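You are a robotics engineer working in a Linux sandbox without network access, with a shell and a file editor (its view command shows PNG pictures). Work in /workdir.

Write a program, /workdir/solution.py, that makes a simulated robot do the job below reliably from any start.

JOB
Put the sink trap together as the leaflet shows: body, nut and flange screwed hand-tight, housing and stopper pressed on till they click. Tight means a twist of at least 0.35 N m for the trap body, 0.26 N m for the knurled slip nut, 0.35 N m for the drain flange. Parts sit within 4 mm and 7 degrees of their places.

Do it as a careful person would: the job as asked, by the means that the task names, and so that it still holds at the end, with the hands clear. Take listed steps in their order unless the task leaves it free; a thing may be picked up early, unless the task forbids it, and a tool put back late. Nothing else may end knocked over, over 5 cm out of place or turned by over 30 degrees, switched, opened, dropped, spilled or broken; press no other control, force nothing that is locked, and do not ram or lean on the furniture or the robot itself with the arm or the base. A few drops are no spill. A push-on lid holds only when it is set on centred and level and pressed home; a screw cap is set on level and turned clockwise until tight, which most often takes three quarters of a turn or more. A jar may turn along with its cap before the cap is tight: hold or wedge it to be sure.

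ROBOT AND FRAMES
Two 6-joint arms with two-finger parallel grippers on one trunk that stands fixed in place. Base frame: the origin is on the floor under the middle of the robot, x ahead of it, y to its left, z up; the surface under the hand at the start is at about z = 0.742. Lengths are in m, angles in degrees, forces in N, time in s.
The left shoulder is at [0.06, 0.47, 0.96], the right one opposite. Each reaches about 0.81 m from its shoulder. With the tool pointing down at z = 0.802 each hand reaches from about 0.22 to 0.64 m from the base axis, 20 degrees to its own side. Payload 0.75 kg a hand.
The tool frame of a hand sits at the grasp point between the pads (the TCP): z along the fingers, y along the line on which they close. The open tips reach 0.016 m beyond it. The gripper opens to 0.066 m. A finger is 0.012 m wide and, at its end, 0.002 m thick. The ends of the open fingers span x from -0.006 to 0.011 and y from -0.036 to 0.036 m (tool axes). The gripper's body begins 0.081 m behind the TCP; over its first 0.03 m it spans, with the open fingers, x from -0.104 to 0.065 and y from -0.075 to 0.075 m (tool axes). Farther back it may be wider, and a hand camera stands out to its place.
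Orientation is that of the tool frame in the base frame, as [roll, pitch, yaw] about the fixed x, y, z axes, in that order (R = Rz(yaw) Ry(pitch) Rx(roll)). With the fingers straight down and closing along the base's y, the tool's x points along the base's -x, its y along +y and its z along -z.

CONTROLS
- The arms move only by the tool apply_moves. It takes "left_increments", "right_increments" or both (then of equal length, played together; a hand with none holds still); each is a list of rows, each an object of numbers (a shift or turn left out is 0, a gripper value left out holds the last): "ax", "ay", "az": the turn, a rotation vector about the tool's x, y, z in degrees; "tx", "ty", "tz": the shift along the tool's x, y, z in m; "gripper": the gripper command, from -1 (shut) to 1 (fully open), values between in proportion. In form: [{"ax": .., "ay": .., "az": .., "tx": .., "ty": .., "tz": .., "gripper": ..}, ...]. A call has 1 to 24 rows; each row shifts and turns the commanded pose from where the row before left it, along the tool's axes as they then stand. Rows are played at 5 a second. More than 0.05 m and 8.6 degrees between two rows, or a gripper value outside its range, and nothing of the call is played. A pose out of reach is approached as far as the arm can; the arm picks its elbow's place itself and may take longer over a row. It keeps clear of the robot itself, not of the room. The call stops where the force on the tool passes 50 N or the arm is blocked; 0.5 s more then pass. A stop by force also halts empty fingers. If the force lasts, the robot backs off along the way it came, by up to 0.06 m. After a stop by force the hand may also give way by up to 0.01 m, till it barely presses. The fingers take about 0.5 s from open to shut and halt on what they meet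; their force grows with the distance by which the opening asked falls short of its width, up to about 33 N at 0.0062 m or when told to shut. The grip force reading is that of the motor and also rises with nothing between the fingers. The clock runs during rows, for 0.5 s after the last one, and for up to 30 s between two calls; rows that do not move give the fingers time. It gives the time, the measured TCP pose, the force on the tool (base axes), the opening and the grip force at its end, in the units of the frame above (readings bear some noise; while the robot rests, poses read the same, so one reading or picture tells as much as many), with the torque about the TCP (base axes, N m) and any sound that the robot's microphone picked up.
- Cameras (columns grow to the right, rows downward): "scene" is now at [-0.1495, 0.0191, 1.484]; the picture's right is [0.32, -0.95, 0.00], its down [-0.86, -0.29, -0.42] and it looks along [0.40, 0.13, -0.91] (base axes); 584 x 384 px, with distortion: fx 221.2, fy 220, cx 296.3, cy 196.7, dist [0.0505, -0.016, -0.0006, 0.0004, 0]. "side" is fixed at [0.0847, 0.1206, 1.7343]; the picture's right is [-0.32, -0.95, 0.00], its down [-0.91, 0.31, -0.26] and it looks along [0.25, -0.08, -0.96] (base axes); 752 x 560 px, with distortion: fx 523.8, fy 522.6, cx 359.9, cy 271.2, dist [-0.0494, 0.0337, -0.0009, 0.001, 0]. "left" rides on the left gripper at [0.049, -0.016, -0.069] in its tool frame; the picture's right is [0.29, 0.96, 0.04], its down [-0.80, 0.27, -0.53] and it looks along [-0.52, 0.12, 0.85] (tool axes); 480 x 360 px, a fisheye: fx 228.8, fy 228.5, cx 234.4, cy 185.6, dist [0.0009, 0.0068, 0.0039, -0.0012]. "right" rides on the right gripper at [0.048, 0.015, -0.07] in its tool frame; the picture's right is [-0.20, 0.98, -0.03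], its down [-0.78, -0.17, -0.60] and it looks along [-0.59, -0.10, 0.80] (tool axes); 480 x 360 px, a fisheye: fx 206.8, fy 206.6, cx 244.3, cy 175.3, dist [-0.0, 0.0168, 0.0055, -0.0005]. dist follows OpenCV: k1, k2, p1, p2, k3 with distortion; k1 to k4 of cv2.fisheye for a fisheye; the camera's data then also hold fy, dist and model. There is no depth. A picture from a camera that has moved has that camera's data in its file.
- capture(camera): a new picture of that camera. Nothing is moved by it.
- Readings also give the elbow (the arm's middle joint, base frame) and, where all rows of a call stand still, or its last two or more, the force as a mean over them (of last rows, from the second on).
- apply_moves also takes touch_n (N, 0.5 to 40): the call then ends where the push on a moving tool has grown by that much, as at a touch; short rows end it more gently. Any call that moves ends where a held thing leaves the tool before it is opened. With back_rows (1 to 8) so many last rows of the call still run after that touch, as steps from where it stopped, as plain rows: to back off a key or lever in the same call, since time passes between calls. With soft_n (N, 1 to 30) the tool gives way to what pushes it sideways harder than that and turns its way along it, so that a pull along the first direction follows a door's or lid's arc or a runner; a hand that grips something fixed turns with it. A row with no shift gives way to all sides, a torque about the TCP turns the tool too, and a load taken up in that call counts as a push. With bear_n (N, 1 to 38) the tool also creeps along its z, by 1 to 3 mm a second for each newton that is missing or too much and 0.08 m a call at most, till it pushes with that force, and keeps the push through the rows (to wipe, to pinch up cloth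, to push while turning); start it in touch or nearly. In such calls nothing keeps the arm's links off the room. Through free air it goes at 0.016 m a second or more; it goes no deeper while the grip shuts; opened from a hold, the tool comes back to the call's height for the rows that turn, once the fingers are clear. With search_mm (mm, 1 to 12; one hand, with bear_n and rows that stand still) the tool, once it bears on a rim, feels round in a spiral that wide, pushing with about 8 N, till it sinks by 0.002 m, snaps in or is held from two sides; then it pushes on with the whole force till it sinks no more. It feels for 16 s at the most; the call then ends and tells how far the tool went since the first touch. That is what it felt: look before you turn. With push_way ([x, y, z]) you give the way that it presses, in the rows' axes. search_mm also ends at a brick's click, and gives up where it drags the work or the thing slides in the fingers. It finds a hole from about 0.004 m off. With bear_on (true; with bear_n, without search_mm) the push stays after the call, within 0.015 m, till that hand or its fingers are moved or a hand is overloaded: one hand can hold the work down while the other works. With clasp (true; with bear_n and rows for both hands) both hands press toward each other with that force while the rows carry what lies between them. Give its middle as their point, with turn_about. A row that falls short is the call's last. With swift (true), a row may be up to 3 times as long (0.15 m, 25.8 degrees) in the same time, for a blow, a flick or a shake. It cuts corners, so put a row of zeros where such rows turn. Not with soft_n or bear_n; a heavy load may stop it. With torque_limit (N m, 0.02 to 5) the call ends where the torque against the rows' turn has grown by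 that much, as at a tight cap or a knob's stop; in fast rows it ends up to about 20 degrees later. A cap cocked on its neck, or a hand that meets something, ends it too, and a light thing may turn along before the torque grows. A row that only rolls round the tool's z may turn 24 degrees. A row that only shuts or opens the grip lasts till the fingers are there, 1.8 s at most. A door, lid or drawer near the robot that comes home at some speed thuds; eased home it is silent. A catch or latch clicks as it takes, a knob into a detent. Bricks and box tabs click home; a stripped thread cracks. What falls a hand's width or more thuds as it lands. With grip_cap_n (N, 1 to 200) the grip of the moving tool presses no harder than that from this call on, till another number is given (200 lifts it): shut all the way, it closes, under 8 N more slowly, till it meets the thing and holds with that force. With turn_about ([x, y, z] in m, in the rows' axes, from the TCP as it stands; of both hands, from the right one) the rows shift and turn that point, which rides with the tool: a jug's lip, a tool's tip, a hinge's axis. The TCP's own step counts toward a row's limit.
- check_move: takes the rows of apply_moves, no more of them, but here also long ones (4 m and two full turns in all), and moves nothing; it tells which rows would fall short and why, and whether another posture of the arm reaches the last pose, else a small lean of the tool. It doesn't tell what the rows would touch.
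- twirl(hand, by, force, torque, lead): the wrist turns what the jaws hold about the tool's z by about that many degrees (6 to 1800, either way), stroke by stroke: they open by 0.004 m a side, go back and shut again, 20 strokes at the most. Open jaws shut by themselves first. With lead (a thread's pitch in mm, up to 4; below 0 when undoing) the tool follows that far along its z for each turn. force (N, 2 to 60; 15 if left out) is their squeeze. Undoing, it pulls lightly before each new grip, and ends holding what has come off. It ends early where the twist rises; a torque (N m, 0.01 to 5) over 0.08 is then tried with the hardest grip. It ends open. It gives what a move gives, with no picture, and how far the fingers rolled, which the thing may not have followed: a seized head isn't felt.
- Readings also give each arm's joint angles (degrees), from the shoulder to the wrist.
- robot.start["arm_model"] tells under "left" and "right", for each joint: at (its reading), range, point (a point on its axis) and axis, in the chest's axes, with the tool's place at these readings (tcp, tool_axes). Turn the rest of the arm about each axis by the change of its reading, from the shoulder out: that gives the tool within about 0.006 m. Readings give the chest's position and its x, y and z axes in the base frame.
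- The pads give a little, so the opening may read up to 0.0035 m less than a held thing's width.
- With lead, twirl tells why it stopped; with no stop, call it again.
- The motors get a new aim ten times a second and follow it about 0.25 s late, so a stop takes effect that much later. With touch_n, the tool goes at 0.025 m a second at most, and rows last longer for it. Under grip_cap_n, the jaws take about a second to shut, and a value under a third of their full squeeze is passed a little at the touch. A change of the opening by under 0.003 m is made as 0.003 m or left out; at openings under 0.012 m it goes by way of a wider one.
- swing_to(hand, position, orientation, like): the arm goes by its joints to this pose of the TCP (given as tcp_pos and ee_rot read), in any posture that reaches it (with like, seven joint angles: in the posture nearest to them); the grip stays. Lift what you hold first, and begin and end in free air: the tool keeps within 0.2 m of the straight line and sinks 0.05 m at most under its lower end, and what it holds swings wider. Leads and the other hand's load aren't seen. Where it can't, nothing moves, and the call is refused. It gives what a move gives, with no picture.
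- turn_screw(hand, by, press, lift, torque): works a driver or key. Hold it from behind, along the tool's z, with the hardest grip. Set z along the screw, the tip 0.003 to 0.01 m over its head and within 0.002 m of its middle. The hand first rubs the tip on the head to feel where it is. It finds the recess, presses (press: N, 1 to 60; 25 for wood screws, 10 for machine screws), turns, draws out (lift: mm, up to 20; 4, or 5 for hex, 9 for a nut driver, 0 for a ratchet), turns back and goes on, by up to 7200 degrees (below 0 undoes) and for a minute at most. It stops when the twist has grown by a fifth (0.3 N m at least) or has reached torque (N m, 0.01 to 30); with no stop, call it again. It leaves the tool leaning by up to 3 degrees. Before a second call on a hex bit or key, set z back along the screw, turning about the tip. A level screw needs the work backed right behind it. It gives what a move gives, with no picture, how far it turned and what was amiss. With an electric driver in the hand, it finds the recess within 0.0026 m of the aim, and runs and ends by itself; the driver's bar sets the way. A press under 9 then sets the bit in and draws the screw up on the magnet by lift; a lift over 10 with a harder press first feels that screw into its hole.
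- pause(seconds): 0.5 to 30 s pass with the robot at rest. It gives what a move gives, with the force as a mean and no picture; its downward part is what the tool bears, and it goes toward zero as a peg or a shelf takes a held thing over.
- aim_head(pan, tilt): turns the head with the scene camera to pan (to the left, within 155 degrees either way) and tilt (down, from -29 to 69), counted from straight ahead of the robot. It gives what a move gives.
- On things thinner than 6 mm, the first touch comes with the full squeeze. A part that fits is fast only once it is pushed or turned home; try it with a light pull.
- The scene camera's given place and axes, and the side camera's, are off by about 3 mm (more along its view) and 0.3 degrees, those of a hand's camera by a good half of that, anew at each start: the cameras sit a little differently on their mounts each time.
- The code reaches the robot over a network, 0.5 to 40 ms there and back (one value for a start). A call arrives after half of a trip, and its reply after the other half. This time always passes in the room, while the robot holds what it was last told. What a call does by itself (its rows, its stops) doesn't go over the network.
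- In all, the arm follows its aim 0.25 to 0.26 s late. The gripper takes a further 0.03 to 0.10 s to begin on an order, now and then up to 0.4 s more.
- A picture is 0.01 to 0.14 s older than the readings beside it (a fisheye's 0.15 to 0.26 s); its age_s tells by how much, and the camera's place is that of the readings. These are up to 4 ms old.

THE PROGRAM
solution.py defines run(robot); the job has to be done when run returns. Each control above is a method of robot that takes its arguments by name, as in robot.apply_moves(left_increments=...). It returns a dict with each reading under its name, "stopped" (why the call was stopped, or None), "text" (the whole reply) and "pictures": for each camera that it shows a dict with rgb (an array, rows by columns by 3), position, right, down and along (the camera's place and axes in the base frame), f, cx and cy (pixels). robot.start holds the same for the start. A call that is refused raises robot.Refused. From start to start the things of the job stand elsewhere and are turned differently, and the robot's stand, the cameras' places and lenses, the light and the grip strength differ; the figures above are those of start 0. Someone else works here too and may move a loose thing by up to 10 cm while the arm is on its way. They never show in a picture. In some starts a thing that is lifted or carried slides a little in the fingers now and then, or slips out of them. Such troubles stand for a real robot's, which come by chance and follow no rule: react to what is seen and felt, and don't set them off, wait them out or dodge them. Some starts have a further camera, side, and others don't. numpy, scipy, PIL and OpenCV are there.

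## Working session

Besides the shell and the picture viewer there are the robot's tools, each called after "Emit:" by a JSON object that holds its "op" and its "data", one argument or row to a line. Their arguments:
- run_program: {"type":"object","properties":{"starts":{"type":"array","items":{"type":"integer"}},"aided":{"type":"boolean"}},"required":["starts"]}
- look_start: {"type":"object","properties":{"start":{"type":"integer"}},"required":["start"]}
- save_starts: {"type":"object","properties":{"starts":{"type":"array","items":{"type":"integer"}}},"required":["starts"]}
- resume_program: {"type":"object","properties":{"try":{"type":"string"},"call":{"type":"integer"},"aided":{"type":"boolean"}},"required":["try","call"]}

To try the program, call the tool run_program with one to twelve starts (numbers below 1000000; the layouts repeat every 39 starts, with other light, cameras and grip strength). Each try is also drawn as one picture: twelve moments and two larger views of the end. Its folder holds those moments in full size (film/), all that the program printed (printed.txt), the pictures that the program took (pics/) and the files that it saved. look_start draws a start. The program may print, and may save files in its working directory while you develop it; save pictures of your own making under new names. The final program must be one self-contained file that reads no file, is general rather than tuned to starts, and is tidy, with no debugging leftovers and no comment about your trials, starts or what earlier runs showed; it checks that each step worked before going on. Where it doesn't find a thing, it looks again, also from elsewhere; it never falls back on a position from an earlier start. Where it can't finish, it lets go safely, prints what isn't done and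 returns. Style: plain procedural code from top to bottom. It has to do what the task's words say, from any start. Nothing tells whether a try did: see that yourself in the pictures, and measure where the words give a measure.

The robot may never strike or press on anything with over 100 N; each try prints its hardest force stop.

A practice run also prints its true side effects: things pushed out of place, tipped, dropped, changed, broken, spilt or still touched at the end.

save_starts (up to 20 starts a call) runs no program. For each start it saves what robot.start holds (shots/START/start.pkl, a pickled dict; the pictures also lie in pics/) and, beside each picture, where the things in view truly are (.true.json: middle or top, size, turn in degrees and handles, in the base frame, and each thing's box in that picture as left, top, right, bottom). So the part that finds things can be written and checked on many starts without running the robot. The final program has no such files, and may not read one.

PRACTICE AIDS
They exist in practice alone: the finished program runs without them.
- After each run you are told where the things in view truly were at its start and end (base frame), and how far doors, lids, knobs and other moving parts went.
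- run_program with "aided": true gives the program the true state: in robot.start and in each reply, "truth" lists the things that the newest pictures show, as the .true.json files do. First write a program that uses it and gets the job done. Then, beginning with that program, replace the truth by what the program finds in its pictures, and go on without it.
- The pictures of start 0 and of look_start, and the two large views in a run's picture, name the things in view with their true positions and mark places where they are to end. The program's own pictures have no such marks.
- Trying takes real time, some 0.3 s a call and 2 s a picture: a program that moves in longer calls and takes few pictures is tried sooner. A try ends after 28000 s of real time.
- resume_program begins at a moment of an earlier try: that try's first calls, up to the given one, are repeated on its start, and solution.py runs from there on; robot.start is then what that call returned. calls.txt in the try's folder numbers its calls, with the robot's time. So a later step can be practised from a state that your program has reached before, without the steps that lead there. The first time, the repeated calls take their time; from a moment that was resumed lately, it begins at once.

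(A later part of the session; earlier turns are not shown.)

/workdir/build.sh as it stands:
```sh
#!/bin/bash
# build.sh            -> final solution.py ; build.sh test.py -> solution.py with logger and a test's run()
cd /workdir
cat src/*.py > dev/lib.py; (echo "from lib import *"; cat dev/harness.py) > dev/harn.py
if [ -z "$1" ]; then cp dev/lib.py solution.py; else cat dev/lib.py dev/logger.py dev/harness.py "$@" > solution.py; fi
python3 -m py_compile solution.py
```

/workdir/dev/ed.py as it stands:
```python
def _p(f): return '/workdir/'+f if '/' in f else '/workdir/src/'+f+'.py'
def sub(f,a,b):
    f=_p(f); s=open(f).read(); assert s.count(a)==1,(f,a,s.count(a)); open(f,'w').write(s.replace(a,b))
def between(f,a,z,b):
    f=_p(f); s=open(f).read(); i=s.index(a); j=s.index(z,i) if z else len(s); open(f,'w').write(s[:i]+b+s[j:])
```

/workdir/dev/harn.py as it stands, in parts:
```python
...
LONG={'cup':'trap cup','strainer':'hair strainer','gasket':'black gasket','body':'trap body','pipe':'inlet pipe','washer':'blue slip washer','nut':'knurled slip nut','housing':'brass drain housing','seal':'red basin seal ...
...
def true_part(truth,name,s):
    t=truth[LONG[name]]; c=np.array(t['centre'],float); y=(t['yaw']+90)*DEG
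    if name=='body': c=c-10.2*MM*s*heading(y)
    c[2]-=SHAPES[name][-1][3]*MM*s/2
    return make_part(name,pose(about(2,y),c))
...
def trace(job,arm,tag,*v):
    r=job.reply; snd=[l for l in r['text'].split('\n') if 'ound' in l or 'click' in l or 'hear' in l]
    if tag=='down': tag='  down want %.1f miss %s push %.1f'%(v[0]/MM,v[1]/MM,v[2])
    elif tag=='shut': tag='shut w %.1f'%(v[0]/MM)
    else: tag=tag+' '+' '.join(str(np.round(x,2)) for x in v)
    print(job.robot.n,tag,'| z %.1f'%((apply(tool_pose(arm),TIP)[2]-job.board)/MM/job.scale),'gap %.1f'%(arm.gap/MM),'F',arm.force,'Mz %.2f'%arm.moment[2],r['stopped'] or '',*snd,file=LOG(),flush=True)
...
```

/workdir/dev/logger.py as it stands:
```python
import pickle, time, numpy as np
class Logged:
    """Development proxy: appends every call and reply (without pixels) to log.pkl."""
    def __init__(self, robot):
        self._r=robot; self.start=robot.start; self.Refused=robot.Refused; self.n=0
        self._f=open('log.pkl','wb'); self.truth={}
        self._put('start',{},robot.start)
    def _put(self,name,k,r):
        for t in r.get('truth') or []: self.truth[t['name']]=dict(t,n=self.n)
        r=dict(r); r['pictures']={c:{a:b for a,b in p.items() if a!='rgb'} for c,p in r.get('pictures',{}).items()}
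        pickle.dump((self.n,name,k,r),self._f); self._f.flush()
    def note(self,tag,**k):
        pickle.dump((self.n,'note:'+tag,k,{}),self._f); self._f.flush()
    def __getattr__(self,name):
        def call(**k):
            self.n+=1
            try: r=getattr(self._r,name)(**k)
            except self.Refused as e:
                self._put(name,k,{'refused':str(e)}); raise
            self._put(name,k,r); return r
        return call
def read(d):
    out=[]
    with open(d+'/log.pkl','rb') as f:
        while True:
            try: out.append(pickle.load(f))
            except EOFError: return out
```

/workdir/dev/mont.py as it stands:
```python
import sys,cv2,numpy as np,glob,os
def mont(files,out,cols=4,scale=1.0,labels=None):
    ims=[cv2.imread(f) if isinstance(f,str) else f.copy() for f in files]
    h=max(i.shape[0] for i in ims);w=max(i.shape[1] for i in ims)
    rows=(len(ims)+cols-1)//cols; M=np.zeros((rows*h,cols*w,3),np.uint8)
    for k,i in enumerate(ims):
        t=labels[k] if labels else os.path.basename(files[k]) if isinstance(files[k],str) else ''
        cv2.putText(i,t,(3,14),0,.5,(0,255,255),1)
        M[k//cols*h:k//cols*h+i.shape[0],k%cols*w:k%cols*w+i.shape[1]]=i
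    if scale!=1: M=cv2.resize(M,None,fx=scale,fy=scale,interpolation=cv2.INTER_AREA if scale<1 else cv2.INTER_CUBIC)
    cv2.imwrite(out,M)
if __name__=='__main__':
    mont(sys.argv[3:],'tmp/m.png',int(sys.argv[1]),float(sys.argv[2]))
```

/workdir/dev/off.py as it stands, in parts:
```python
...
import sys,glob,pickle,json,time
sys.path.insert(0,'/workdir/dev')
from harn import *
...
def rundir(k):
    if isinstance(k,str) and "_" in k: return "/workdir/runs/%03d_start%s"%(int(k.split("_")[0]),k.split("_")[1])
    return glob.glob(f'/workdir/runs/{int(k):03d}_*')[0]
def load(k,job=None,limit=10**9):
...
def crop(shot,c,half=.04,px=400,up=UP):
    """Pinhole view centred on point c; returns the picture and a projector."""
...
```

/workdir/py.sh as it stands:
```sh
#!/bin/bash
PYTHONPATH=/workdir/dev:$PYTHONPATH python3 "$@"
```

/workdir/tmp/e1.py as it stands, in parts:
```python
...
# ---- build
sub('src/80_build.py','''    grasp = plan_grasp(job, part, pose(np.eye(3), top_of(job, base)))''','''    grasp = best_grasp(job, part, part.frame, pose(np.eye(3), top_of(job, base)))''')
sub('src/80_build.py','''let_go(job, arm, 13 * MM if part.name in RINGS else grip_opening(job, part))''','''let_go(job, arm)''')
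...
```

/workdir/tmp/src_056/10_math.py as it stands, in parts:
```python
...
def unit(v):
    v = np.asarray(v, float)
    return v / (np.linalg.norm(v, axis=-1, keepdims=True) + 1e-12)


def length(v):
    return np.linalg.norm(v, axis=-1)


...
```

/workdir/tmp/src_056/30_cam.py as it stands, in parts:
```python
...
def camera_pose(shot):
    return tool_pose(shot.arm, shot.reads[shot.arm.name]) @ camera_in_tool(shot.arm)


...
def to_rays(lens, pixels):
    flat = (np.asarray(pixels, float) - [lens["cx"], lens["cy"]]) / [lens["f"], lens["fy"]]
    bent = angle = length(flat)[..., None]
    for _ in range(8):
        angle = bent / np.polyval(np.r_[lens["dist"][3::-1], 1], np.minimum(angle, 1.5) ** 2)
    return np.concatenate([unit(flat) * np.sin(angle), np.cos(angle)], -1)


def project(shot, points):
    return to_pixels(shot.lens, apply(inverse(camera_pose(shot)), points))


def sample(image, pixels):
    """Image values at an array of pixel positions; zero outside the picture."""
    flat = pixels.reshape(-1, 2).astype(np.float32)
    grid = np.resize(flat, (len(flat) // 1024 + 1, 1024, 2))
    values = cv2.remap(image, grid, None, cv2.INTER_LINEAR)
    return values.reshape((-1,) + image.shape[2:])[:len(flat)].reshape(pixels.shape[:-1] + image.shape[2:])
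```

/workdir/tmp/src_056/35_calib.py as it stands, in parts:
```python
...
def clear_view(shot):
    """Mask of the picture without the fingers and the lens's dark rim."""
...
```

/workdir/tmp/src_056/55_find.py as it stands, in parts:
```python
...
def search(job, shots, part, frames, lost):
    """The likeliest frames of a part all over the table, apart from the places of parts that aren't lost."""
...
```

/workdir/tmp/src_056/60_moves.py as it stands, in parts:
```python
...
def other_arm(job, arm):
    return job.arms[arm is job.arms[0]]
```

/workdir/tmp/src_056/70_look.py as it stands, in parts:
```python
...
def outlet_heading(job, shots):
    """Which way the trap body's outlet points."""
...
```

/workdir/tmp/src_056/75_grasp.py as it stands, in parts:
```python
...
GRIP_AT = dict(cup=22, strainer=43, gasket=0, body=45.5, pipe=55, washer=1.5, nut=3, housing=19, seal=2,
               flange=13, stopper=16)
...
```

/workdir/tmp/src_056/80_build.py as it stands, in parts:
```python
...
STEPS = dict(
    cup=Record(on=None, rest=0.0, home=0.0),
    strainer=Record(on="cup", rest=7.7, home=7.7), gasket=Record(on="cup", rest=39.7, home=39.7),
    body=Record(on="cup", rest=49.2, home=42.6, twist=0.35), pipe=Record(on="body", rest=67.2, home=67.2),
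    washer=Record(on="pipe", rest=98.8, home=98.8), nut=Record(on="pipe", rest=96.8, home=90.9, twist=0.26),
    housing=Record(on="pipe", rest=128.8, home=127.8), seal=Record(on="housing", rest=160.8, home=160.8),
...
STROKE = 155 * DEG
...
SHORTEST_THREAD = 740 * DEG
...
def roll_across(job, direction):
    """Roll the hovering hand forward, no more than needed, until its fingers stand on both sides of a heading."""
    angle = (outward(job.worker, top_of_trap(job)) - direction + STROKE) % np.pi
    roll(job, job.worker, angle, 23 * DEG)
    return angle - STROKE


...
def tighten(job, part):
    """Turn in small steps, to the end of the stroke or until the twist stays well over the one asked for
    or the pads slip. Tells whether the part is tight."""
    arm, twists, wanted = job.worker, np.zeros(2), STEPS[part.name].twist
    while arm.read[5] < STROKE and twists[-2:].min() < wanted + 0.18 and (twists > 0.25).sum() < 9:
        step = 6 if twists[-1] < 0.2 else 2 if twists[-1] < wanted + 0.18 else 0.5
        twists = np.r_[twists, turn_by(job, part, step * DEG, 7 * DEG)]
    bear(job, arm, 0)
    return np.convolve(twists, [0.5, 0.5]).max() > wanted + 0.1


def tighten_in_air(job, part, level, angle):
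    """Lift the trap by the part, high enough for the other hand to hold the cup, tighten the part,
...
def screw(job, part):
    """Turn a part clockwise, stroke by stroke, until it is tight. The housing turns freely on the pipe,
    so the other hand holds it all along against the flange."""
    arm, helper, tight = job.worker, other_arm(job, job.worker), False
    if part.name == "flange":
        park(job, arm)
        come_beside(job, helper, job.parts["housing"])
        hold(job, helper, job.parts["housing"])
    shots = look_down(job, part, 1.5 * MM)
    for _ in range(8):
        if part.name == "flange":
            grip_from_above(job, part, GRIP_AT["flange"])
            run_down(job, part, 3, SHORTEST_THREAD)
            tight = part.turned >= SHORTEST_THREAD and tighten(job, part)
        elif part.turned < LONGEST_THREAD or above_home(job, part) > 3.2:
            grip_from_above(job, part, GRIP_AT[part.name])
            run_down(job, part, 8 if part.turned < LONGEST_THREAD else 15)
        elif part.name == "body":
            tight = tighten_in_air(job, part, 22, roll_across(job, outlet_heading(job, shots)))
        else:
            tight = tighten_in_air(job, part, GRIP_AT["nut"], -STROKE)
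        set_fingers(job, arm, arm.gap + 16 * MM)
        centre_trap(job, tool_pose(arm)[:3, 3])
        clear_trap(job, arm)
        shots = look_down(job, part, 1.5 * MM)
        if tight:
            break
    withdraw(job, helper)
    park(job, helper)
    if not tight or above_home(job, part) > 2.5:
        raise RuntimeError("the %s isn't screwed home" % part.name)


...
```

View /workdir/runs/057_start21/film.png

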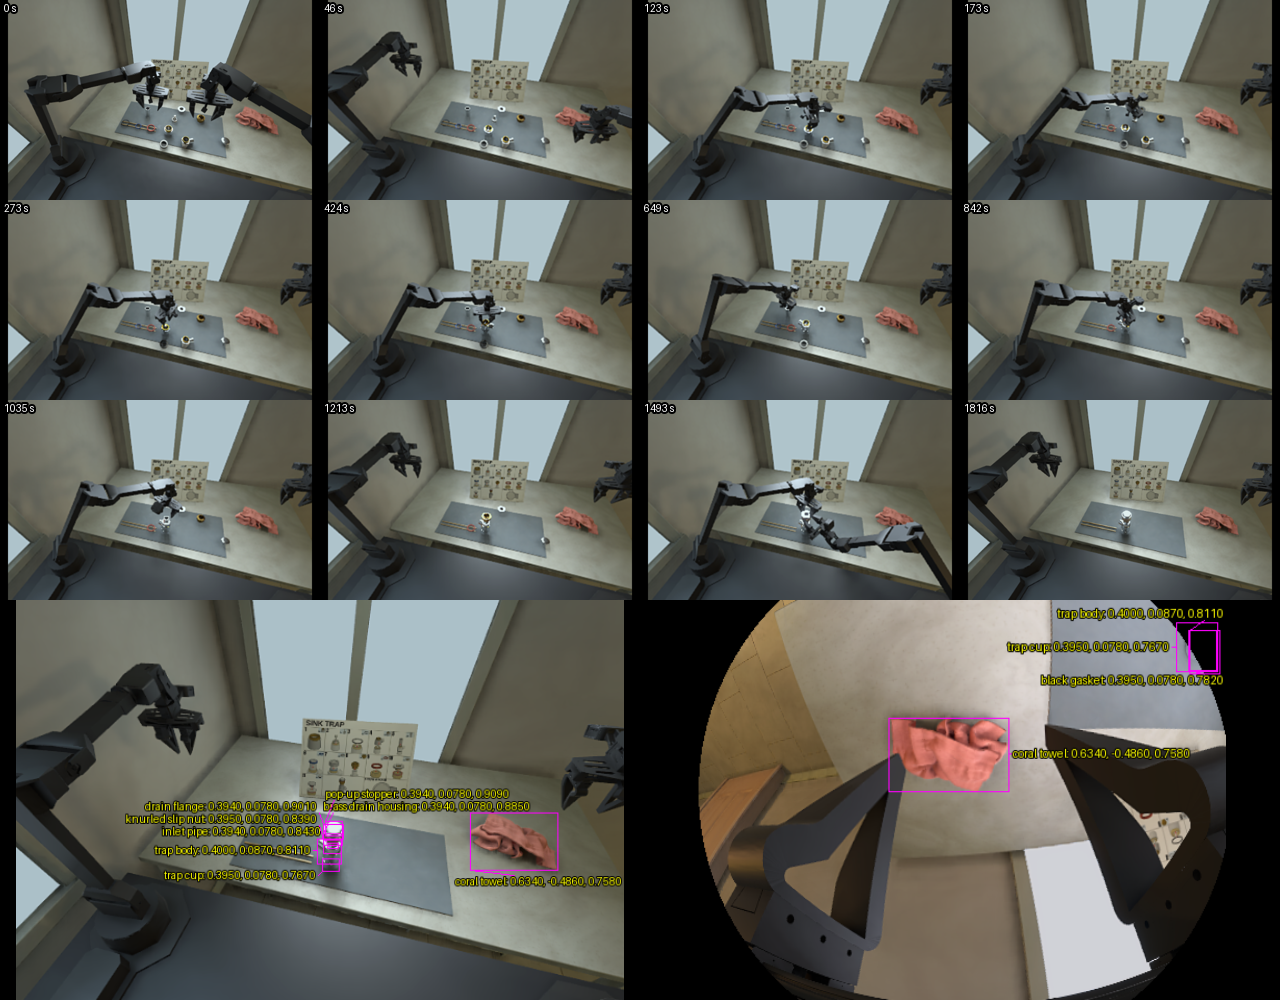

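```bash
cd /workdir && cat > tmp/s2.py <<'E'
from off import *
k=sys.argv[1]; a,b=int(sys.argv[2]),int(sys.argv[3])
for n,name,kw,r in read(rundir(k)):
    if a<=n<=b and 'left_tcp_pos' in r:
        T={t['name']:t for t in r.get('truth') or []}
        print(n,*['%s %s g%.1f/%.0f M%.2f q%.0f|'%(h[0],(np.array(r[h+'_tcp_pos'])*1000).round().astype(int),r[h+'_finger_gap']*1e3,r[h+'_gripper_force'],r[h+'_moment'][2],r[h+'_joint angles'][6]) for h in('left','right')],*['%s %s t%s y%d'%(x[:2],(true_part(T,x,.931).frame[:2,3]*1000).round().astype(int),T[LONG[x]].get('tilt'),T[LONG[x]]['yaw']) for x in sys.argv[4:] if LONG[x] in T])
E
./py.sh tmp/s2.py 54_11 566 584 body cup; cat > tmp/s3.py <<'E'
import sys,re,glob
for d in sorted(glob.glob('/workdir/runs/05[04567]_*/trace.txt')):
    seq={}; last=0; key=None
    for l in open(d):
        w=l.split()
        if '===== take' in l: cur=w[3]
        if w[1]=='shut': key=int(w[0])
        if w[1]=='turn':
            t=float(w[2])
            if 0<t-last<7: seq.setdefault((cur,key),[]).append(float(re.search(r'Mz (\S+)',l)[1]))
            last=t
    out=[]
    for (c,_),v in seq.items():
        if min(v[-2:])<(.44 if c=='nut' else .53) and max(v)>.25: out.append(c+' '+' '.join('%.0f'%(100*x) for x in v[-13:]))
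    if out: print(d[14:-10],' | '.join(out))
E
python3 tmp/s3.py
```

```text
566 l [363 -58 875] g65.9/0 M0.05 q6| r [367 -65 934] g50.0/33 M-0.03 q-48| bo [365 -66] t1 y-170 cu [365 -66] t1 y-57
567 l [362 -58 875] g49.7/33 M0.08 q6| r [367 -65 934] g50.0/32 M-0.05 q-47| bo [365 -66] t1 y-170 cu [365 -66] t1 y-57
568 l [362 -58 876] g49.7/33 M0.02 q6| r [367 -65 935] g50.0/33 M0.02 q-47| bo [365 -66] t1 y-170 cu [365 -66] t1 y-57
569 l [362 -59 876] g49.7/34 M-0.33 q6| r [366 -63 935] g50.3/33 M0.43 q-44| bo [365 -65] t1 y-171 cu [365 -66] t1 y-57
570 l [362 -59 876] g49.7/34 M-0.29 q6| r [366 -63 935] g50.1/33 M0.36 q-42| bo [365 -65] t1 y-171 cu [365 -66] t1 y-57
571 l [362 -59 876] g49.7/33 M-0.21 q6| r [366 -63 935] g50.0/33 M0.30 q-39| bo [365 -65] t1 y-171 cu [365 -66] t1 y-57
572 l [362 -59 876] g49.7/33 M-0.18 q6| r [366 -63 935] g49.8/33 M0.21 q-37| bo [365 -66] t1 y-171 cu [364 -66] t1 y-57
573 l [362 -59 876] g49.7/33 M-0.08 q6| r [366 -64 936] g49.1/30 M-0.01 q-34| bo [365 -65] t1 y-171 cu [365 -66] t1 y-57
574 l [363 -59 876] g49.7/33 M-0.19 q6| r [367 -64 936] g48.4/28 M0.22 q-29| bo [366 -65] t2 y-171 cu [365 -66] t2 y-57
575 l [362 -59 876] g49.7/33 M-0.38 q6| r [367 -64 936] g48.4/28 M0.46 q-28| bo [365 -65] t2 y-171 cu [365 -66] t2 y-57
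576 l [362 -59 875] g49.8/33 M-0.42 q6| r [366 -64 936] g48.4/28 M0.46 q-26| bo [364 -65] t2 y-173 cu [364 -66] t2 y-58
577 l [362 -59 875] g49.8/33 M-0.37 q6| r [365 -63 936] g48.3/27 M0.40 q-24| bo [363 -65] t2 y-175 cu [363 -65] t2 y-61
578 l [362 -59 875] g49.1/31 M-0.11 q6| r [364 -62 936] g48.3/27 M0.04 q-20| bo [363 -63] t1 y-179 cu [362 -64] t1 y-65
579 l [361 -59 875] g48.4/29 M-0.24 q6| r [362 -61 936] g48.3/28 M0.24 q-15| bo [361 -62] t1 y176 cu [361 -62] t1 y-70
580 l [361 -59 875] g48.4/29 M-0.27 q6| r [362 -60 936] g48.3/28 M0.27 q-13| bo [361 -62] t1 y174 cu [360 -62] t1 y-71
581 l [361 -59 875] g48.3/29 M-0.27 q6| r [362 -61 936] g48.3/28 M0.31 q-11| bo [361 -62] t1 y173 cu [361 -62] t1 y-73
582 l [360 -60 876] g48.4/29 M-0.30 q6| r [362 -62 937] g48.4/28 M0.34 q-10| bo [360 -63] t1 y171 cu [360 -63] t1 y-75
583 l [361 -60 875] g48.3/29 M0.00 q6| r [362 -62 935] g48.3/28 M-0.01 q-9| bo [360 -63] t1 y171 cu [361 -63] t1 y-75
584 l [362 -59 876] g65.9/0 M-0.06 q6| r [361 -63 934] g48.3/28 M-0.01 q-9| bo [359 -64] t1 y171 cu [360 -64] t1 y-75
050_start6 nut 13 26 31 7 21 30 32 39 37 40 40 44 | flange 8 30 36 33 12 30 2 24 32 39 43 52 59
050_start7 body 4 5 22 26 30 29 26 28 23 41 41 41 38 | body 26 46 64 3 15 14 20 42 34 39 27 29 28 | body 26 25 25 35 42 37 35 39 36 39 40 | body 5 5 11 8 27 29 30 25 37 41 38 38 42 | body 39 40 27 27 29 25 26 26 27 29 | body 39 39 35 38 37 39 38 31 28 | body 28 29 23 31 40 39 36 37 38 41 | body 40 27 26 26 28 27 29 29 32 | body 36 38 41 39 37 39 29 26 27
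050_start8 nut 4 14 17 22 28 30 30 31 34 37 38 37 44
050_start9 nut 23 29 33 31 32 32 37 44 43 45
054_start11 body 36 30 21 -1 22 46 46 40 4 24 27 31 34 | flange 5 6 4 29 38 36 35 -24 28 37 38 47 54
056_start15 nut 22 22 27 31 30 31 38 30 35 36 39
057_start19 flange 7 12 2 6 17 34 36 29 27 31 35 14 36
```

```bash
cd /workdir && cat > tmp/e.py <<'E'
import sys; sys.path.insert(0,'/workdir/dev')
from ed import *
sub('80_build','or the pads slip. Tells whether the part is tight."""','or the pads slip. Returns the highest twist that was felt."""')
sub('80_build','return np.convolve(twists, [0.5, 0.5]).max() > wanted + 0.1','return np.convolve(twists, [0.5, 0.5]).max()')
sub('80_build','arm, helper, tight = job.worker, other_arm(job, job.worker), False','arm, helper, twists = job.worker, other_arm(job, job.worker), [0.0]')
sub('80_build','''    for _ in range(8):
        if part.name == "flange":''','''    for margin in (0.1, 0.1, 0.1, 0.1, 0.1, 0.08, 0.06, 0.04):
        if part.name == "flange":''')
sub('80_build','''            tight = part.turned >= SHORTEST_THREAD and tighten(job, part)
''','''            if part.turned >= SHORTEST_THREAD:
                twists.append(tighten(job, part))
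''')
sub('80_build','tight = tighten_in_air(job, part, 22, roll_across(job, outlet_heading(job, shots)))','twists.append(tighten_in_air(job, part, 22, roll_across(job, outlet_heading(job, shots))))')
sub('80_build','tight = tighten_in_air(job, part, GRIP_AT["nut"], -STROKE)','twists.append(tighten_in_air(job, part, GRIP_AT["nut"], -STROKE))')
sub('80_build','''        if tight:
            break''','''        tight = max(twists) > STEPS[part.name].twist + margin
        if tight:
            break''')
E
./py.sh tmp/e.py; ./build.sh tmp/t0.py; ls shots | wc -l; cat > tmp/lf.py <<'E'
from off import *
ims=[]
for k in '42_0 44_1 44_2 44_4 42_5 50_6 50_7 50_8 54_9 56_10 54_11 56_12 55_13 55_14 56_15 56_16 57_17 57_18 57_19 57_20'.split():
    d=rundir(k); job=pickle.load(open(d+'/state_88.pkl','rb')); job.truth={}
    job,shots=load(k,job,limit=28); t=job.truth['sink trap leaflet']; c=np.array(t['centre'])
    P=c+np.array([[0,y,z] for y in(-.14,0,.14) for z in(-.1,0,.1)])
    s=max(shots,key=lambda s:sample(clear_view(s),project(s,P)).sum()*3+abs(unit(camera_pose(s)[:3,3]-c)[0])/length(camera_pose(s)[:3,3]-c))
    ims.append(crop(s,c,.17,380)[0][55:325])
cv2.imwrite('/workdir/tmp/m.png',np.vstack([np.hstack(ims[i:i+4]) for i in range(0,20,4)]))
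E
./py.sh tmp/lf.py
```

```text
26
```

View /workdir/tmp/m.png

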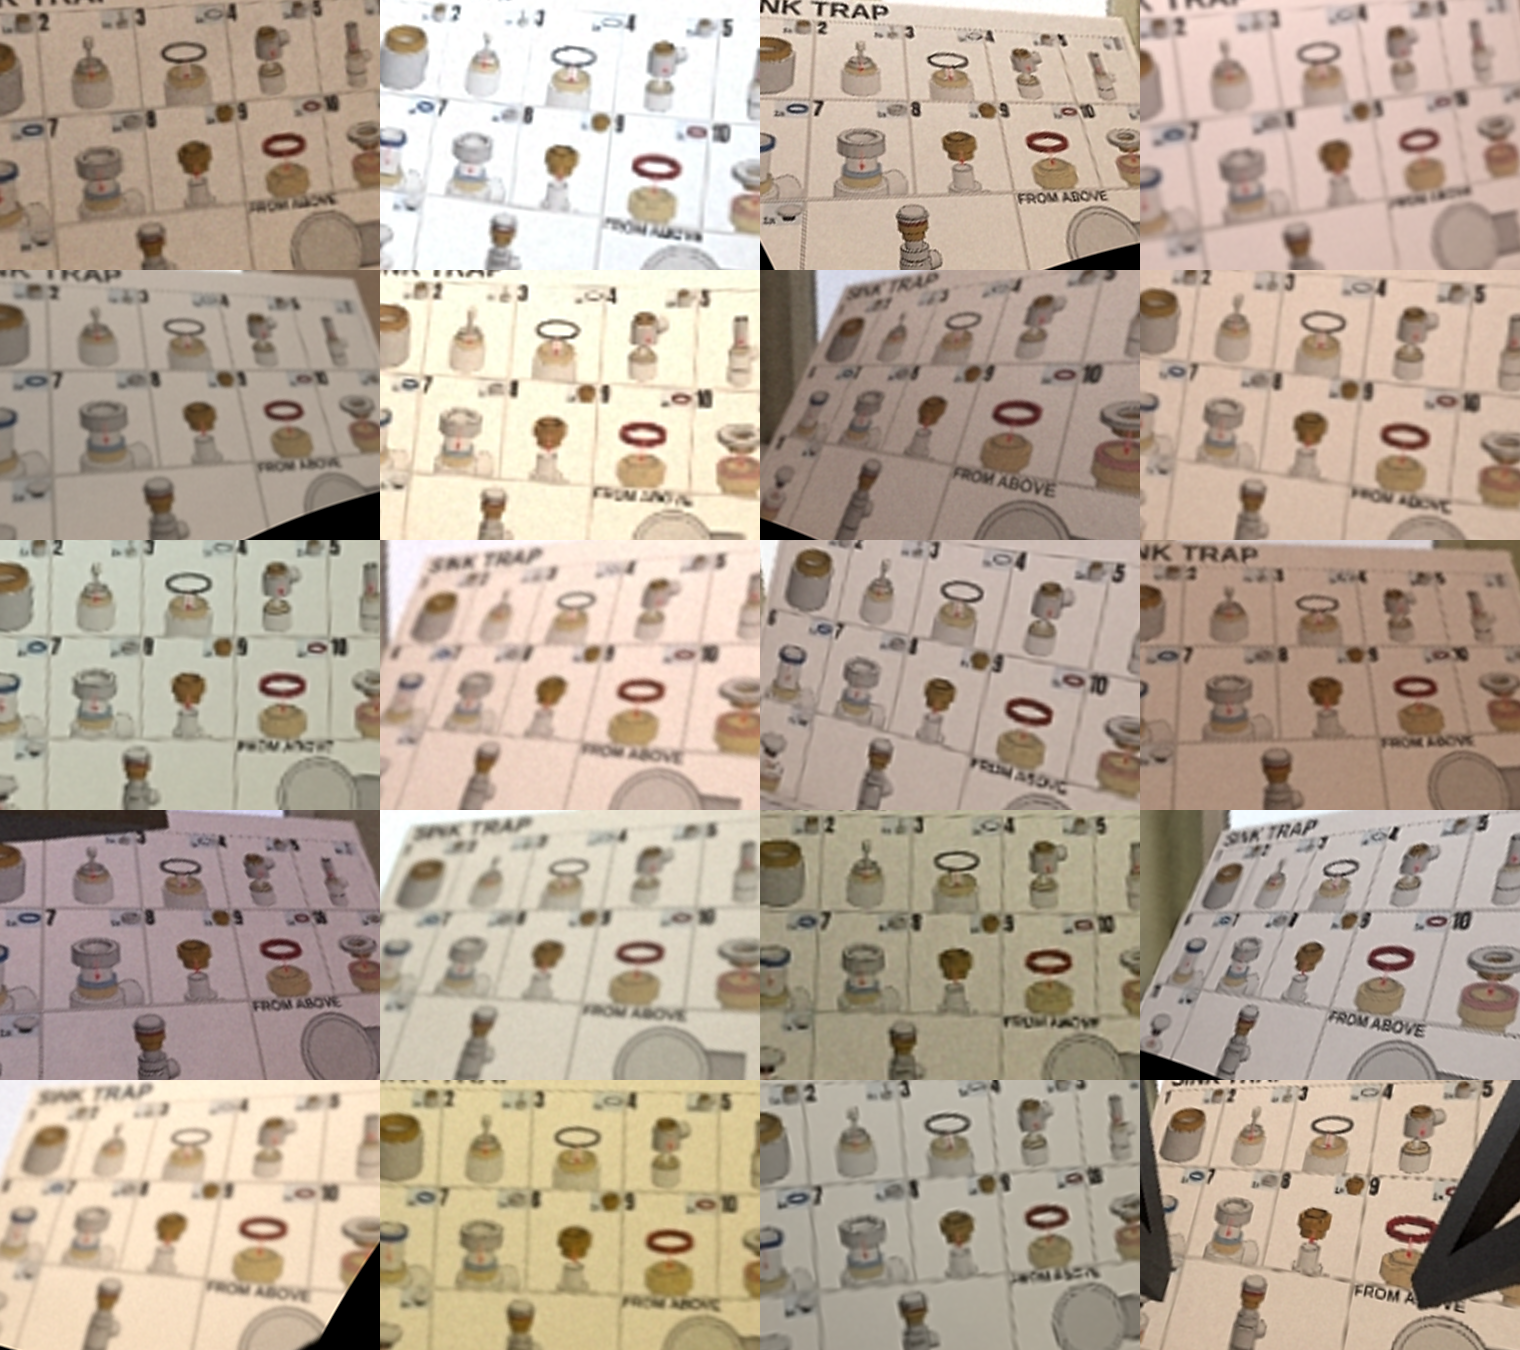

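Emit:
{"op": "run_program", "data": {
  "starts": [22,23,24,25,43,52,53,46],
  "aided": true
}}

```text
start 22: the program ran to its end; ended at 1793 s after 1491 calls; force stops 0; side effects: none; picture: runs/058_start22/film.png
truly, at the start (base frame, m): trap cup middle [0.404, 0.019, 0.782], turned 116.0 degrees; hair strainer middle [0.484, 0.093, 0.784], turned -124.0 degrees; black gasket middle [0.42, 0.279, 0.764], turned 114.0 degrees; inlet pipe middle [0.573, 0.08, 0.794], turned 111.0 degrees; blue slip washer middle [0.417, 0.195, 0.766], turned 107.0 degrees; red basin seal middle [0.415, 0.118, 0.766], turned 5.0 degrees; trap body middle [0.57, -0.163, 0.784], turned -34.0 degrees; knurled slip nut middle [0.597, -0.013, 0.764], turned 164.0 degrees; brass drain housing middle [0.511, -0.288, 0.775], turned 41.0 degrees; drain flange middle [0.484, -0.163, 0.766], turned -25.0 degrees; pop-up stopper middle [0.346, -0.056, 0.769], turned -164.0 degrees; plumbing board middle [0.463, -0.008, 0.756], turned -94.0 degrees
truly, at the end (base frame, m): trap cup middle [0.411, -0.108, 0.782], turned 9.0 degrees; hair strainer middle [0.41, -0.109, 0.792], turned 107.0 degrees; black gasket middle [0.411, -0.108, 0.798], turned -87.0 degrees; inlet pipe middle [0.411, -0.108, 0.863], turned 80.0 degrees; blue slip washer middle [0.412, -0.109, 0.861], turned -75.0 degrees; red basin seal middle [0.411, -0.109, 0.926], turned 12.0 degrees; trap body middle [0.406, -0.118, 0.829], turned 150.0 degrees; knurled slip nut middle [0.411, -0.108, 0.859], turned 87.0 degrees; brass drain housing middle [0.411, -0.108, 0.908], turned 67.0 degrees; drain flange middle [0.411, -0.108, 0.926], turned 96.0 degrees; pop-up stopper middle [0.411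, -0.108, 0.934], turned -83.0 degrees; coral towel middle [0.612, -0.554, 0.771], its own corners [[0.58, -0.438, 0.755], [0.533, -0.543, 0.756], [0.504, -0.66, 0.757], [0.61, -0.46, 0.792]], 29% lying open
off [-2.15  2.71  0.71] worst 2.7 scale 1.045 checkpoint 88
cup done at 158 s checkpoint 128
strainer done at 237 s checkpoint 187
gasket done at 353 s checkpoint 273
body done at 656 s checkpoint 529
pipe done at 736 s checkpoint 592
washer done at 855 s checkpoint 682
nut done at 1203 s checkpoint 973
housing done at 1291 s checkpoint 1054
seal done at 1385 s checkpoint 1134
flange done at 1691 s checkpoint 1414
stopper done at 1778 s checkpoint 1483
The trap is put together.

start 23: the program ran to its end; ended at 1852 s after 1598 calls; force stops 0; side effects: none; picture: runs/058_start23/film.png
truly, at the start (base frame, m): trap cup middle [0.571, 0.043, 0.771], turned -38.0 degrees; hair strainer middle [0.601, 0.262, 0.773], turned 29.0 degrees; black gasket middle [0.436, 0.344, 0.754], turned -89.0 degrees; inlet pipe middle [0.367, 0.077, 0.783], turned -172.0 degrees; blue slip washer middle [0.422, 0.262, 0.755], turned 92.0 degrees; red basin seal middle [0.429, 0.173, 0.756], turned -59.0 degrees; trap body middle [0.581, -0.04, 0.773], turned -35.0 degrees; knurled slip nut middle [0.32, 0.004, 0.754], turned 98.0 degrees; brass drain housing middle [0.421, -0.042, 0.764], turned -83.0 degrees; drain flange middle [0.547, -0.202, 0.755], turned -40.0 degrees; pop-up stopper middle [0.397, -0.316, 0.752], turned 67.0 degrees; plumbing board middle [0.469, 0.061, 0.745], turned -97.0 degrees
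truly, at the end (base frame, m): trap cup middle [0.443, 0.101, 0.771], turned -117.0 degrees; hair strainer middle [0.444, 0.1, 0.781], turned -7.0 degrees; black gasket middle [0.443, 0.1, 0.787], turned -114.0 degrees; inlet pipe middle [0.444, 0.1, 0.851], turned 125.0 degrees; blue slip washer middle [0.444, 0.101, 0.848], turned 138.0 degrees; red basin seal middle [0.444, 0.101, 0.912], turned -22.0 degrees; trap body middle [0.433, 0.099, 0.817], turned 100.0 degrees; knurled slip nut middle [0.443, 0.101, 0.846], turned -177.0 degrees; brass drain housing middle [0.444, 0.1, 0.894], turned -108.0 degrees; drain flange middle [0.444, 0.1, 0.912], turned 50.0 degrees; pop-up stopper middle [0.444, 0.1, 0.92], turned -96.0 degrees; coral towel middle [0.593, -0.492, 0.76], its own corners [[0.566, -0.375, 0.745], [0.515, -0.477, 0.745], [0.481, -0.593, 0.746], [0.595, -0.398, 0.781]], 29% lying open
off [-1.23  3.45  2.21] worst 4.6 scale 1.014 checkpoint 88
cup done at 160 s checkpoint 129
strainer done at 218 s checkpoint 186
gasket done at 306 s checkpoint 268
body done at 670 s checkpoint 570
pipe done at 733 s checkpoint 630
washer done at 822 s checkpoint 707
nut done at 1162 s checkpoint 1005
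housing done at 1251 s checkpoint 1087
seal done at 1347 s checkpoint 1170
flange done at 1730 s checkpoint 1507
stopper done at 1839 s checkpoint 1590
The trap is put together.

start 24: the program ran to its end; ended at 1773 s after 1518 calls; force stops 0; side effects: none; picture: runs/058_start24/film.png
truly, at the start (base frame, m): trap cup middle [0.376, 0.073, 0.777], turned -36.0 degrees; hair strainer middle [0.47, 0.162, 0.779], turned 158.0 degrees; black gasket middle [0.401, 0.381, 0.759], turned -67.0 degrees; inlet pipe middle [0.347, 0.175, 0.79], turned 62.0 degrees; blue slip washer middle [0.398, 0.295, 0.761], turned 106.0 degrees; red basin seal middle [0.404, 0.207, 0.761], turned 92.0 degrees; trap body middle [0.611, 0.117, 0.779], turned -180.0 degrees; knurled slip nut middle [0.325, -0.071, 0.759], turned 14.0 degrees; brass drain housing middle [0.548, -0.058, 0.77], turned 35.0 degrees; drain flange middle [0.476, -0.037, 0.761], turned 47.0 degrees; pop-up stopper middle [0.531, -0.212, 0.764], turned 72.0 degrees; plumbing board middle [0.465, 0.098, 0.75], turned -91.0 degrees
truly, at the end (base frame, m): trap cup middle [0.36, 0.056, 0.777], turned -38.0 degrees; hair strainer middle [0.361, 0.055, 0.788], turned 112.0 degrees; black gasket middle [0.359, 0.056, 0.794], turned -123.0 degrees; inlet pipe middle [0.36, 0.056, 0.861], turned 42.0 degrees; blue slip washer middle [0.36, 0.056, 0.858], turned 55.0 degrees; red basin seal middle [0.36, 0.056, 0.925], turned 107.0 degrees; trap body middle [0.365, 0.065, 0.825], turned -29.0 degrees; knurled slip nut middle [0.36, 0.056, 0.857], turned 146.0 degrees; brass drain housing middle [0.36, 0.056, 0.907], turned 85.0 degrees; drain flange middle [0.36, 0.056, 0.925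], turned -104.0 degrees; pop-up stopper middle [0.36, 0.056, 0.934], turned 28.0 degrees; coral towel middle [0.657, -0.435, 0.765], its own corners [[0.617, -0.322, 0.749], [0.578, -0.43, 0.75], [0.559, -0.549, 0.751], [0.648, -0.341, 0.786]], 29% lying open
off [ 2.14  3.70  1.07] worst 3.8 scale 1.076 checkpoint 88
cup done at 158 s checkpoint 131
strainer done at 216 s checkpoint 189
gasket done at 301 s checkpoint 266
body done at 606 s checkpoint 517
pipe done at 667 s checkpoint 574
washer done at 754 s checkpoint 651
nut done at 1143 s checkpoint 981
housing done at 1258 s checkpoint 1075
seal done at 1336 s checkpoint 1144
flange done at 1658 s checkpoint 1428
stopper done at 1760 s checkpoint 1510
The trap is put together.

start 25: the program ran to its end; ended at 2338 s after 1815 calls; force stops 0; side effects: none; picture: runs/058_start25/film.png
truly, at the start (base frame, m): trap cup middle [0.499, -0.054, 0.765], turned 65.0 degrees; hair strainer middle [0.583, 0.04, 0.767], turned 73.0 degrees; black gasket middle [0.436, 0.28, 0.75], turned 70.0 degrees; inlet pipe middle [0.624, 0.138, 0.776], turned -144.0 degrees; blue slip washer middle [0.425, 0.2, 0.751], turned 94.0 degrees; red basin seal middle [0.425, 0.112, 0.752], turned 103.0 degrees; trap body middle [0.327, -0.006, 0.766], turned -130.0 degrees; knurled slip nut middle [0.33, -0.122, 0.749], turned -105.0 degrees; brass drain housing middle [0.541, -0.323, 0.759], turned -151.0 degrees; drain flange middle [0.482, -0.159, 0.751], turned -58.0 degrees; pop-up stopper middle [0.598, -0.179, 0.754], turned -100.0 degrees; plumbing board middle [0.48, -0.008, 0.742], turned -94.0 degrees; sink trap leaflet middle [0.805, -0.041, 0.868], turned -97.0 degrees
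truly, at the end (base frame, m): trap cup middle [0.409, -0.078, 0.765], turned 80.0 degrees; hair strainer middle [0.409, -0.077, 0.775], turned 65.0 degrees; black gasket middle [0.409, -0.077, 0.78], turned -92.0 degrees; inlet pipe middle [0.409, -0.077, 0.839], turned 117.0 degrees; blue slip washer middle [0.409, -0.078, 0.836], turned -123.0 degrees; red basin seal middle [0.409, -0.077, 0.895], turned -14.0 degrees; trap body middle [0.413, -0.069, 0.807], turned -23.0 degrees; knurled slip nut middle [0.409, -0.078, 0.835], turned 0.0 degrees; brass drain housing middle [0.409, -0.077, 0.879], turned -123.0 degrees; drain flange middle [0.409, -0.077, 0.895], turned 17.0 degrees; pop-up stopper middle [0.409, -0.077, 0.902], turned -82.0 degrees; coral towel middle [0.627, -0.555, 0.757], its own corners [[0.595, -0.439, 0.741], [0.549, -0.544, 0.742], [0.52, -0.661, 0.743], [0.625, -0.461, 0.778]], 29% lying open
off [-2.19  0.52  1.16] worst 3.7 scale 0.937 checkpoint 88
cup done at 169 s checkpoint 136
strainer done at 247 s checkpoint 196
gasket done at 390 s checkpoint 310
body: the fingers didn't shut on the body
   at call 329
body: the fingers didn't shut on the body
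   at call 393
body: the fingers didn't shut on the body
   at call 456
body done at 983 s checkpoint 749
pipe done at 1064 s checkpoint 811
washer done at 1231 s checkpoint 944
nut done at 1564 s checkpoint 1227
housing: the housing doesn't show where it was
   at call 1231
housing done at 1741 s checkpoint 1352
seal done at 1852 s checkpoint 1433
flange: the right arm was stopped: stopped in row 6 (right hand): the held thing left the tool; the commanded pose is now the measured one
   at call 1462
flange done at 2238 s checkpoint 1733
stopper done at 2322 s checkpoint 1807
The trap is put together.

start 43: the program ran to its end; ended at 3425 s after 2648 calls; force stops 0; side effects: none; picture: runs/058_start43/film.png
truly, at the start (base frame, m): trap cup middle [0.493, 0.057, 0.764], turned -67.0 degrees; hair strainer middle [0.443, 0.203, 0.766], turned -42.0 degrees; black gasket middle [0.35, 0.351, 0.75], turned 95.0 degrees; inlet pipe middle [0.418, 0.161, 0.775], turned 152.0 degrees; blue slip washer middle [0.36, 0.272, 0.751], turned -87.0 degrees; red basin seal middle [0.37, 0.187, 0.751], turned 110.0 degrees; trap body middle [0.595, 0.066, 0.766], turned -165.0 degrees; knurled slip nut middle [0.327, 0.041, 0.749], turned -107.0 degrees; brass drain housing middle [0.426, -0.012, 0.758], turned -40.0 degrees; drain flange middle [0.321, -0.075, 0.75], turned -47.0 degrees; pop-up stopper middle [0.459, -0.225, 0.753], turned 34.0 degrees; plumbing board middle [0.449, 0.083, 0.741], turned -83.0 degrees
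truly, at the end (base frame, m): trap cup middle [0.435, -0.054, 0.764], turned 97.0 degrees; hair strainer middle [0.435, -0.054, 0.773], turned -101.0 degrees; black gasket middle [0.435, -0.054, 0.779], turned 64.0 degrees; inlet pipe middle [0.435, -0.054, 0.837], turned -16.0 degrees; blue slip washer middle [0.435, -0.054, 0.835], turned -168.0 degrees; red basin seal middle [0.435, -0.054, 0.892], turned -49.0 degrees; trap body middle [0.428, -0.061, 0.806], turned 134.0 degrees; knurled slip nut middle [0.435, -0.054, 0.833], turned 125.0 degrees; brass drain housing middle [0.435, -0.054, 0.877], turned -9.0 degrees; drain flange middle [0.435, -0.054, 0.892], turned 138.0 degrees; pop-up stopper middle [0.435, -0.054, 0.9], turned -53.0 degrees; coral towel middle [0.698, -0.43, 0.753], its own corners [[0.642, -0.325, 0.74], [0.617, -0.432, 0.741], [0.611, -0.552, 0.741], [0.675, -0.362, 0.765]], 28% lying open
off [ 2.44  3.02 -1.60] worst 2.7 scale 0.928 checkpoint 88
cup done at 159 s checkpoint 132
strainer done at 245 s checkpoint 204
gasket: the gasket isn't felt in its seat
   at call 582
gasket: the gasket isn't felt in its seat
   at call 962
gasket: the gasket doesn't show where it was
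   at call 1011
gasket done at 1669 s checkpoint 1264
body done at 2026 s checkpoint 1555
pipe done at 2107 s checkpoint 1614
washer done at 2238 s checkpoint 1717
nut: the nut doesn't show where it was
   at call 1721
nut done at 2702 s checkpoint 2076
housing done at 2810 s checkpoint 2161
seal done at 2930 s checkpoint 2251
flange done at 3212 s checkpoint 2487
stopper: the right arm was stopped: stopped in row 6 (right hand): the held thing left the tool; the commanded pose is now the measured one
   at call 2507
stopper done at 3408 s checkpoint 2640
The trap is put together.

start 52: the program ran to its end; ended at 1887 s after 1564 calls; force stops 0; side effects: none; picture: runs/058_start52/film.png
truly, at the start (base frame, m): trap cup middle [0.52, -0.06, 0.777], turned -99.0 degrees; hair strainer middle [0.398, 0.061, 0.779], turned -26.0 degrees; black gasket middle [0.396, 0.318, 0.76], turned -97.0 degrees; inlet pipe middle [0.588, 0.293, 0.789], turned -47.0 degrees; blue slip washer middle [0.389, 0.229, 0.761], turned 70.0 degrees; red basin seal middle [0.401, 0.141, 0.762], turned 96.0 degrees; trap body middle [0.583, -0.046, 0.779], turned -179.0 degrees; knurled slip nut middle [0.443, -0.067, 0.759], turned 154.0 degrees; brass drain housing middle [0.408, -0.241, 0.77], turned 156.0 degrees; drain flange middle [0.335, -0.152, 0.761], turned 175.0 degrees; pop-up stopper middle [0.323, 0.019, 0.764], turned 169.0 degrees; plumbing board middle [0.45, 0.027, 0.751], turned -93.0 degrees
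truly, at the end (base frame, m): trap cup middle [0.352, -0.066, 0.777], turned -88.0 degrees; hair strainer middle [0.352, -0.066, 0.787], turned -50.0 degrees; black gasket middle [0.353, -0.066, 0.793], turned 68.0 degrees; inlet pipe middle [0.352, -0.066, 0.857], turned -103.0 degrees; blue slip washer middle [0.352, -0.065, 0.854], turned -137.0 degrees; red basin seal middle [0.352, -0.065, 0.918], turned -47.0 degrees; trap body middle [0.343, -0.061, 0.823], turned 61.0 degrees; knurled slip nut middle [0.352, -0.066, 0.853], turned -144.0 degrees; brass drain housing middle [0.352, -0.066, 0.901], turned -178.0 degrees; drain flange middle [0.352, -0.066, 0.918], turned -100.0 degrees; pop-up stopper middle [0.352, -0.066, 0.927], turned -108.0 degrees; coral towel middle [0.625, -0.515, 0.766], its own corners [[0.587, -0.402, 0.75], [0.546, -0.509, 0.751], [0.524, -0.627, 0.752], [0.618, -0.421, 0.787]], 29% lying open
off [ 4.10  0.86  0.65] worst 3.2 scale 1.025 checkpoint 88
cup done at 160 s checkpoint 131
strainer done at 242 s checkpoint 197
gasket done at 363 s checkpoint 288
body done at 675 s checkpoint 543
pipe done at 754 s checkpoint 605
washer done at 869 s checkpoint 688
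nut done at 1222 s checkpoint 997
housing done at 1304 s checkpoint 1074
seal done at 1410 s checkpoint 1148
flange done at 1773 s checkpoint 1478
stopper done at 1871 s checkpoint 1556
The trap is put together.

start 53: the program ran to its end; ended at 2024 s after 1637 calls; force stops 0; side effects: none; picture: runs/058_start53/film.png
truly, at the start (base frame, m): trap cup middle [0.595, 0.117, 0.777], turned -171.0 degrees; hair strainer middle [0.364, 0.324, 0.779], turned 9.0 degrees; black gasket middle [0.421, 0.443, 0.762], turned -68.0 degrees; inlet pipe middle [0.502, 0.076, 0.788], turned 76.0 degrees; blue slip washer middle [0.424, 0.353, 0.763], turned 101.0 degrees; red basin seal middle [0.434, 0.274, 0.764], turned -89.0 degrees; trap body middle [0.388, 0.158, 0.779], turned 90.0 degrees; knurled slip nut middle [0.59, 0.017, 0.761], turned 56.0 degrees; brass drain housing middle [0.632, -0.086, 0.771], turned 44.0 degrees; drain flange middle [0.423, 0.027, 0.762], turned -91.0 degrees; pop-up stopper middle [0.44, -0.18, 0.765], turned -119.0 degrees; plumbing board middle [0.506, 0.151, 0.753], turned -86.0 degrees
truly, at the end (base frame, m): trap cup middle [0.407, -0.079, 0.777], turned 84.0 degrees; hair strainer middle [0.406, -0.079, 0.787], turned 64.0 degrees; black gasket middle [0.408, -0.079, 0.792], turned -57.0 degrees; inlet pipe middle [0.406, -0.079, 0.852], turned 44.0 degrees; blue slip washer middle [0.407, -0.079, 0.849], turned -89.0 degrees; red basin seal middle [0.406, -0.079, 0.909], turned 91.0 degrees; trap body middle [0.416, -0.081, 0.82], turned -97.0 degrees; knurled slip nut middle [0.407, -0.079, 0.848], turned 50.0 degrees; brass drain housing middle [0.406, -0.079, 0.893], turned 137.0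 degrees; drain flange middle [0.406, -0.079, 0.909], turned 0.0 degrees; pop-up stopper middle [0.406, -0.079, 0.917], turned -137.0 degrees; coral towel middle [0.727, -0.371, 0.768], its own corners [[0.68, -0.261, 0.752], [0.648, -0.371, 0.753], [0.635, -0.491, 0.754], [0.713, -0.278, 0.789]], 29% lying open
off [-3.25  4.14  0.15] worst 4.9 scale 0.955 checkpoint 88
cup: the cup doesn't show where it was
   at call 93
cup done at 270 s checkpoint 182
strainer done at 355 s checkpoint 249
gasket done at 563 s checkpoint 422
body done at 872 s checkpoint 674
pipe done at 949 s checkpoint 735
washer done at 1061 s checkpoint 818
nut done at 1431 s checkpoint 1137
housing done at 1538 s checkpoint 1232
seal done at 1642 s checkpoint 1307
flange done at 1935 s checkpoint 1560
stopper done at 2008 s checkpoint 1629
The trap is put together.

start 46: the program ran to its end; ended at 2362 s after 1832 calls; force stops 0; side effects: none; picture: runs/058_start46/film.png
truly, at the start (base frame, m): trap cup middle [0.53, 0.109, 0.762], turned 174.0 degrees; hair strainer middle [0.481, 0.206, 0.764], turned 156.0 degrees; black gasket middle [0.351, 0.33, 0.747], turned -109.0 degrees; inlet pipe middle [0.361, 0.079, 0.773], turned 41.0 degrees; blue slip washer middle [0.353, 0.243, 0.748], turned 96.0 degrees; red basin seal middle [0.359, 0.154, 0.749], turned -76.0 degrees; trap body middle [0.535, -0.027, 0.764], turned -83.0 degrees; knurled slip nut middle [0.297, -0.176, 0.745], turned -27.0 degrees; brass drain housing middle [0.409, -0.267, 0.756], turned -72.0 degrees; drain flange middle [0.397, -0.088, 0.747], turned 105.0 degrees; pop-up stopper middle [0.54, -0.142, 0.75], turned -65.0 degrees; plumbing board middle [0.433, 0.04, 0.739],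 turned -87.0 degrees; sink trap leaflet middle [0.736, 0.106, 0.865], turned -100.0 degrees
truly, at the end (base frame, m): trap cup middle [0.438, 0.123, 0.762], turned -7.0 degrees; hair strainer middle [0.439, 0.123, 0.771], turned 45.0 degrees; black gasket middle [0.438, 0.122, 0.776], turned 108.0 degrees; inlet pipe middle [0.438, 0.122, 0.835], turned -90.0 degrees; blue slip washer middle [0.438, 0.123, 0.832], turned 26.0 degrees; red basin seal middle [0.437, 0.123, 0.89], turned -148.0 degrees; trap body middle [0.448, 0.122, 0.804], turned -94.0 degrees; knurled slip nut middle [0.438, 0.123, 0.831], turned -22.0 degrees; brass drain housing middle [0.438, 0.122, 0.875], turned 90.0 degrees; drain flange middle [0.438, 0.122, 0.89], turned 141.0 degrees; pop-up stopper middle [0.438, 0.122, 0.898], turned -116.0 degrees; coral towel middle [0.648, -0.485, 0.753], its own corners [[0.602, -0.374, 0.738], [0.568, -0.483, 0.738], [0.555, -0.603, 0.739], [0.634, -0.391, 0.774]], 29% lying open
off [ 2.14  1.47  5.46] worst 2.7 scale 0.928 checkpoint 88
cup done at 158 s checkpoint 128
strainer done at 213 s checkpoint 182
gasket: the left arm was stopped: stopped in row 11 (left hand): the held thing left the tool; the commanded pose is now the measured one
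   at call 219
gasket: the gasket isn't felt in its seat
   at call 338
gasket: the gasket isn't felt in its seat
   at call 483
gasket done at 954 s checkpoint 627
body done at 1252 s checkpoint 871
pipe done at 1317 s checkpoint 934
washer done at 1409 s checkpoint 1019
nut done at 1746 s checkpoint 1311
housing done at 1850 s checkpoint 1391
seal done at 1929 s checkpoint 1464
flange done at 2224 s checkpoint 1724
stopper done at 2348 s checkpoint 1824
The trap is put together.
```

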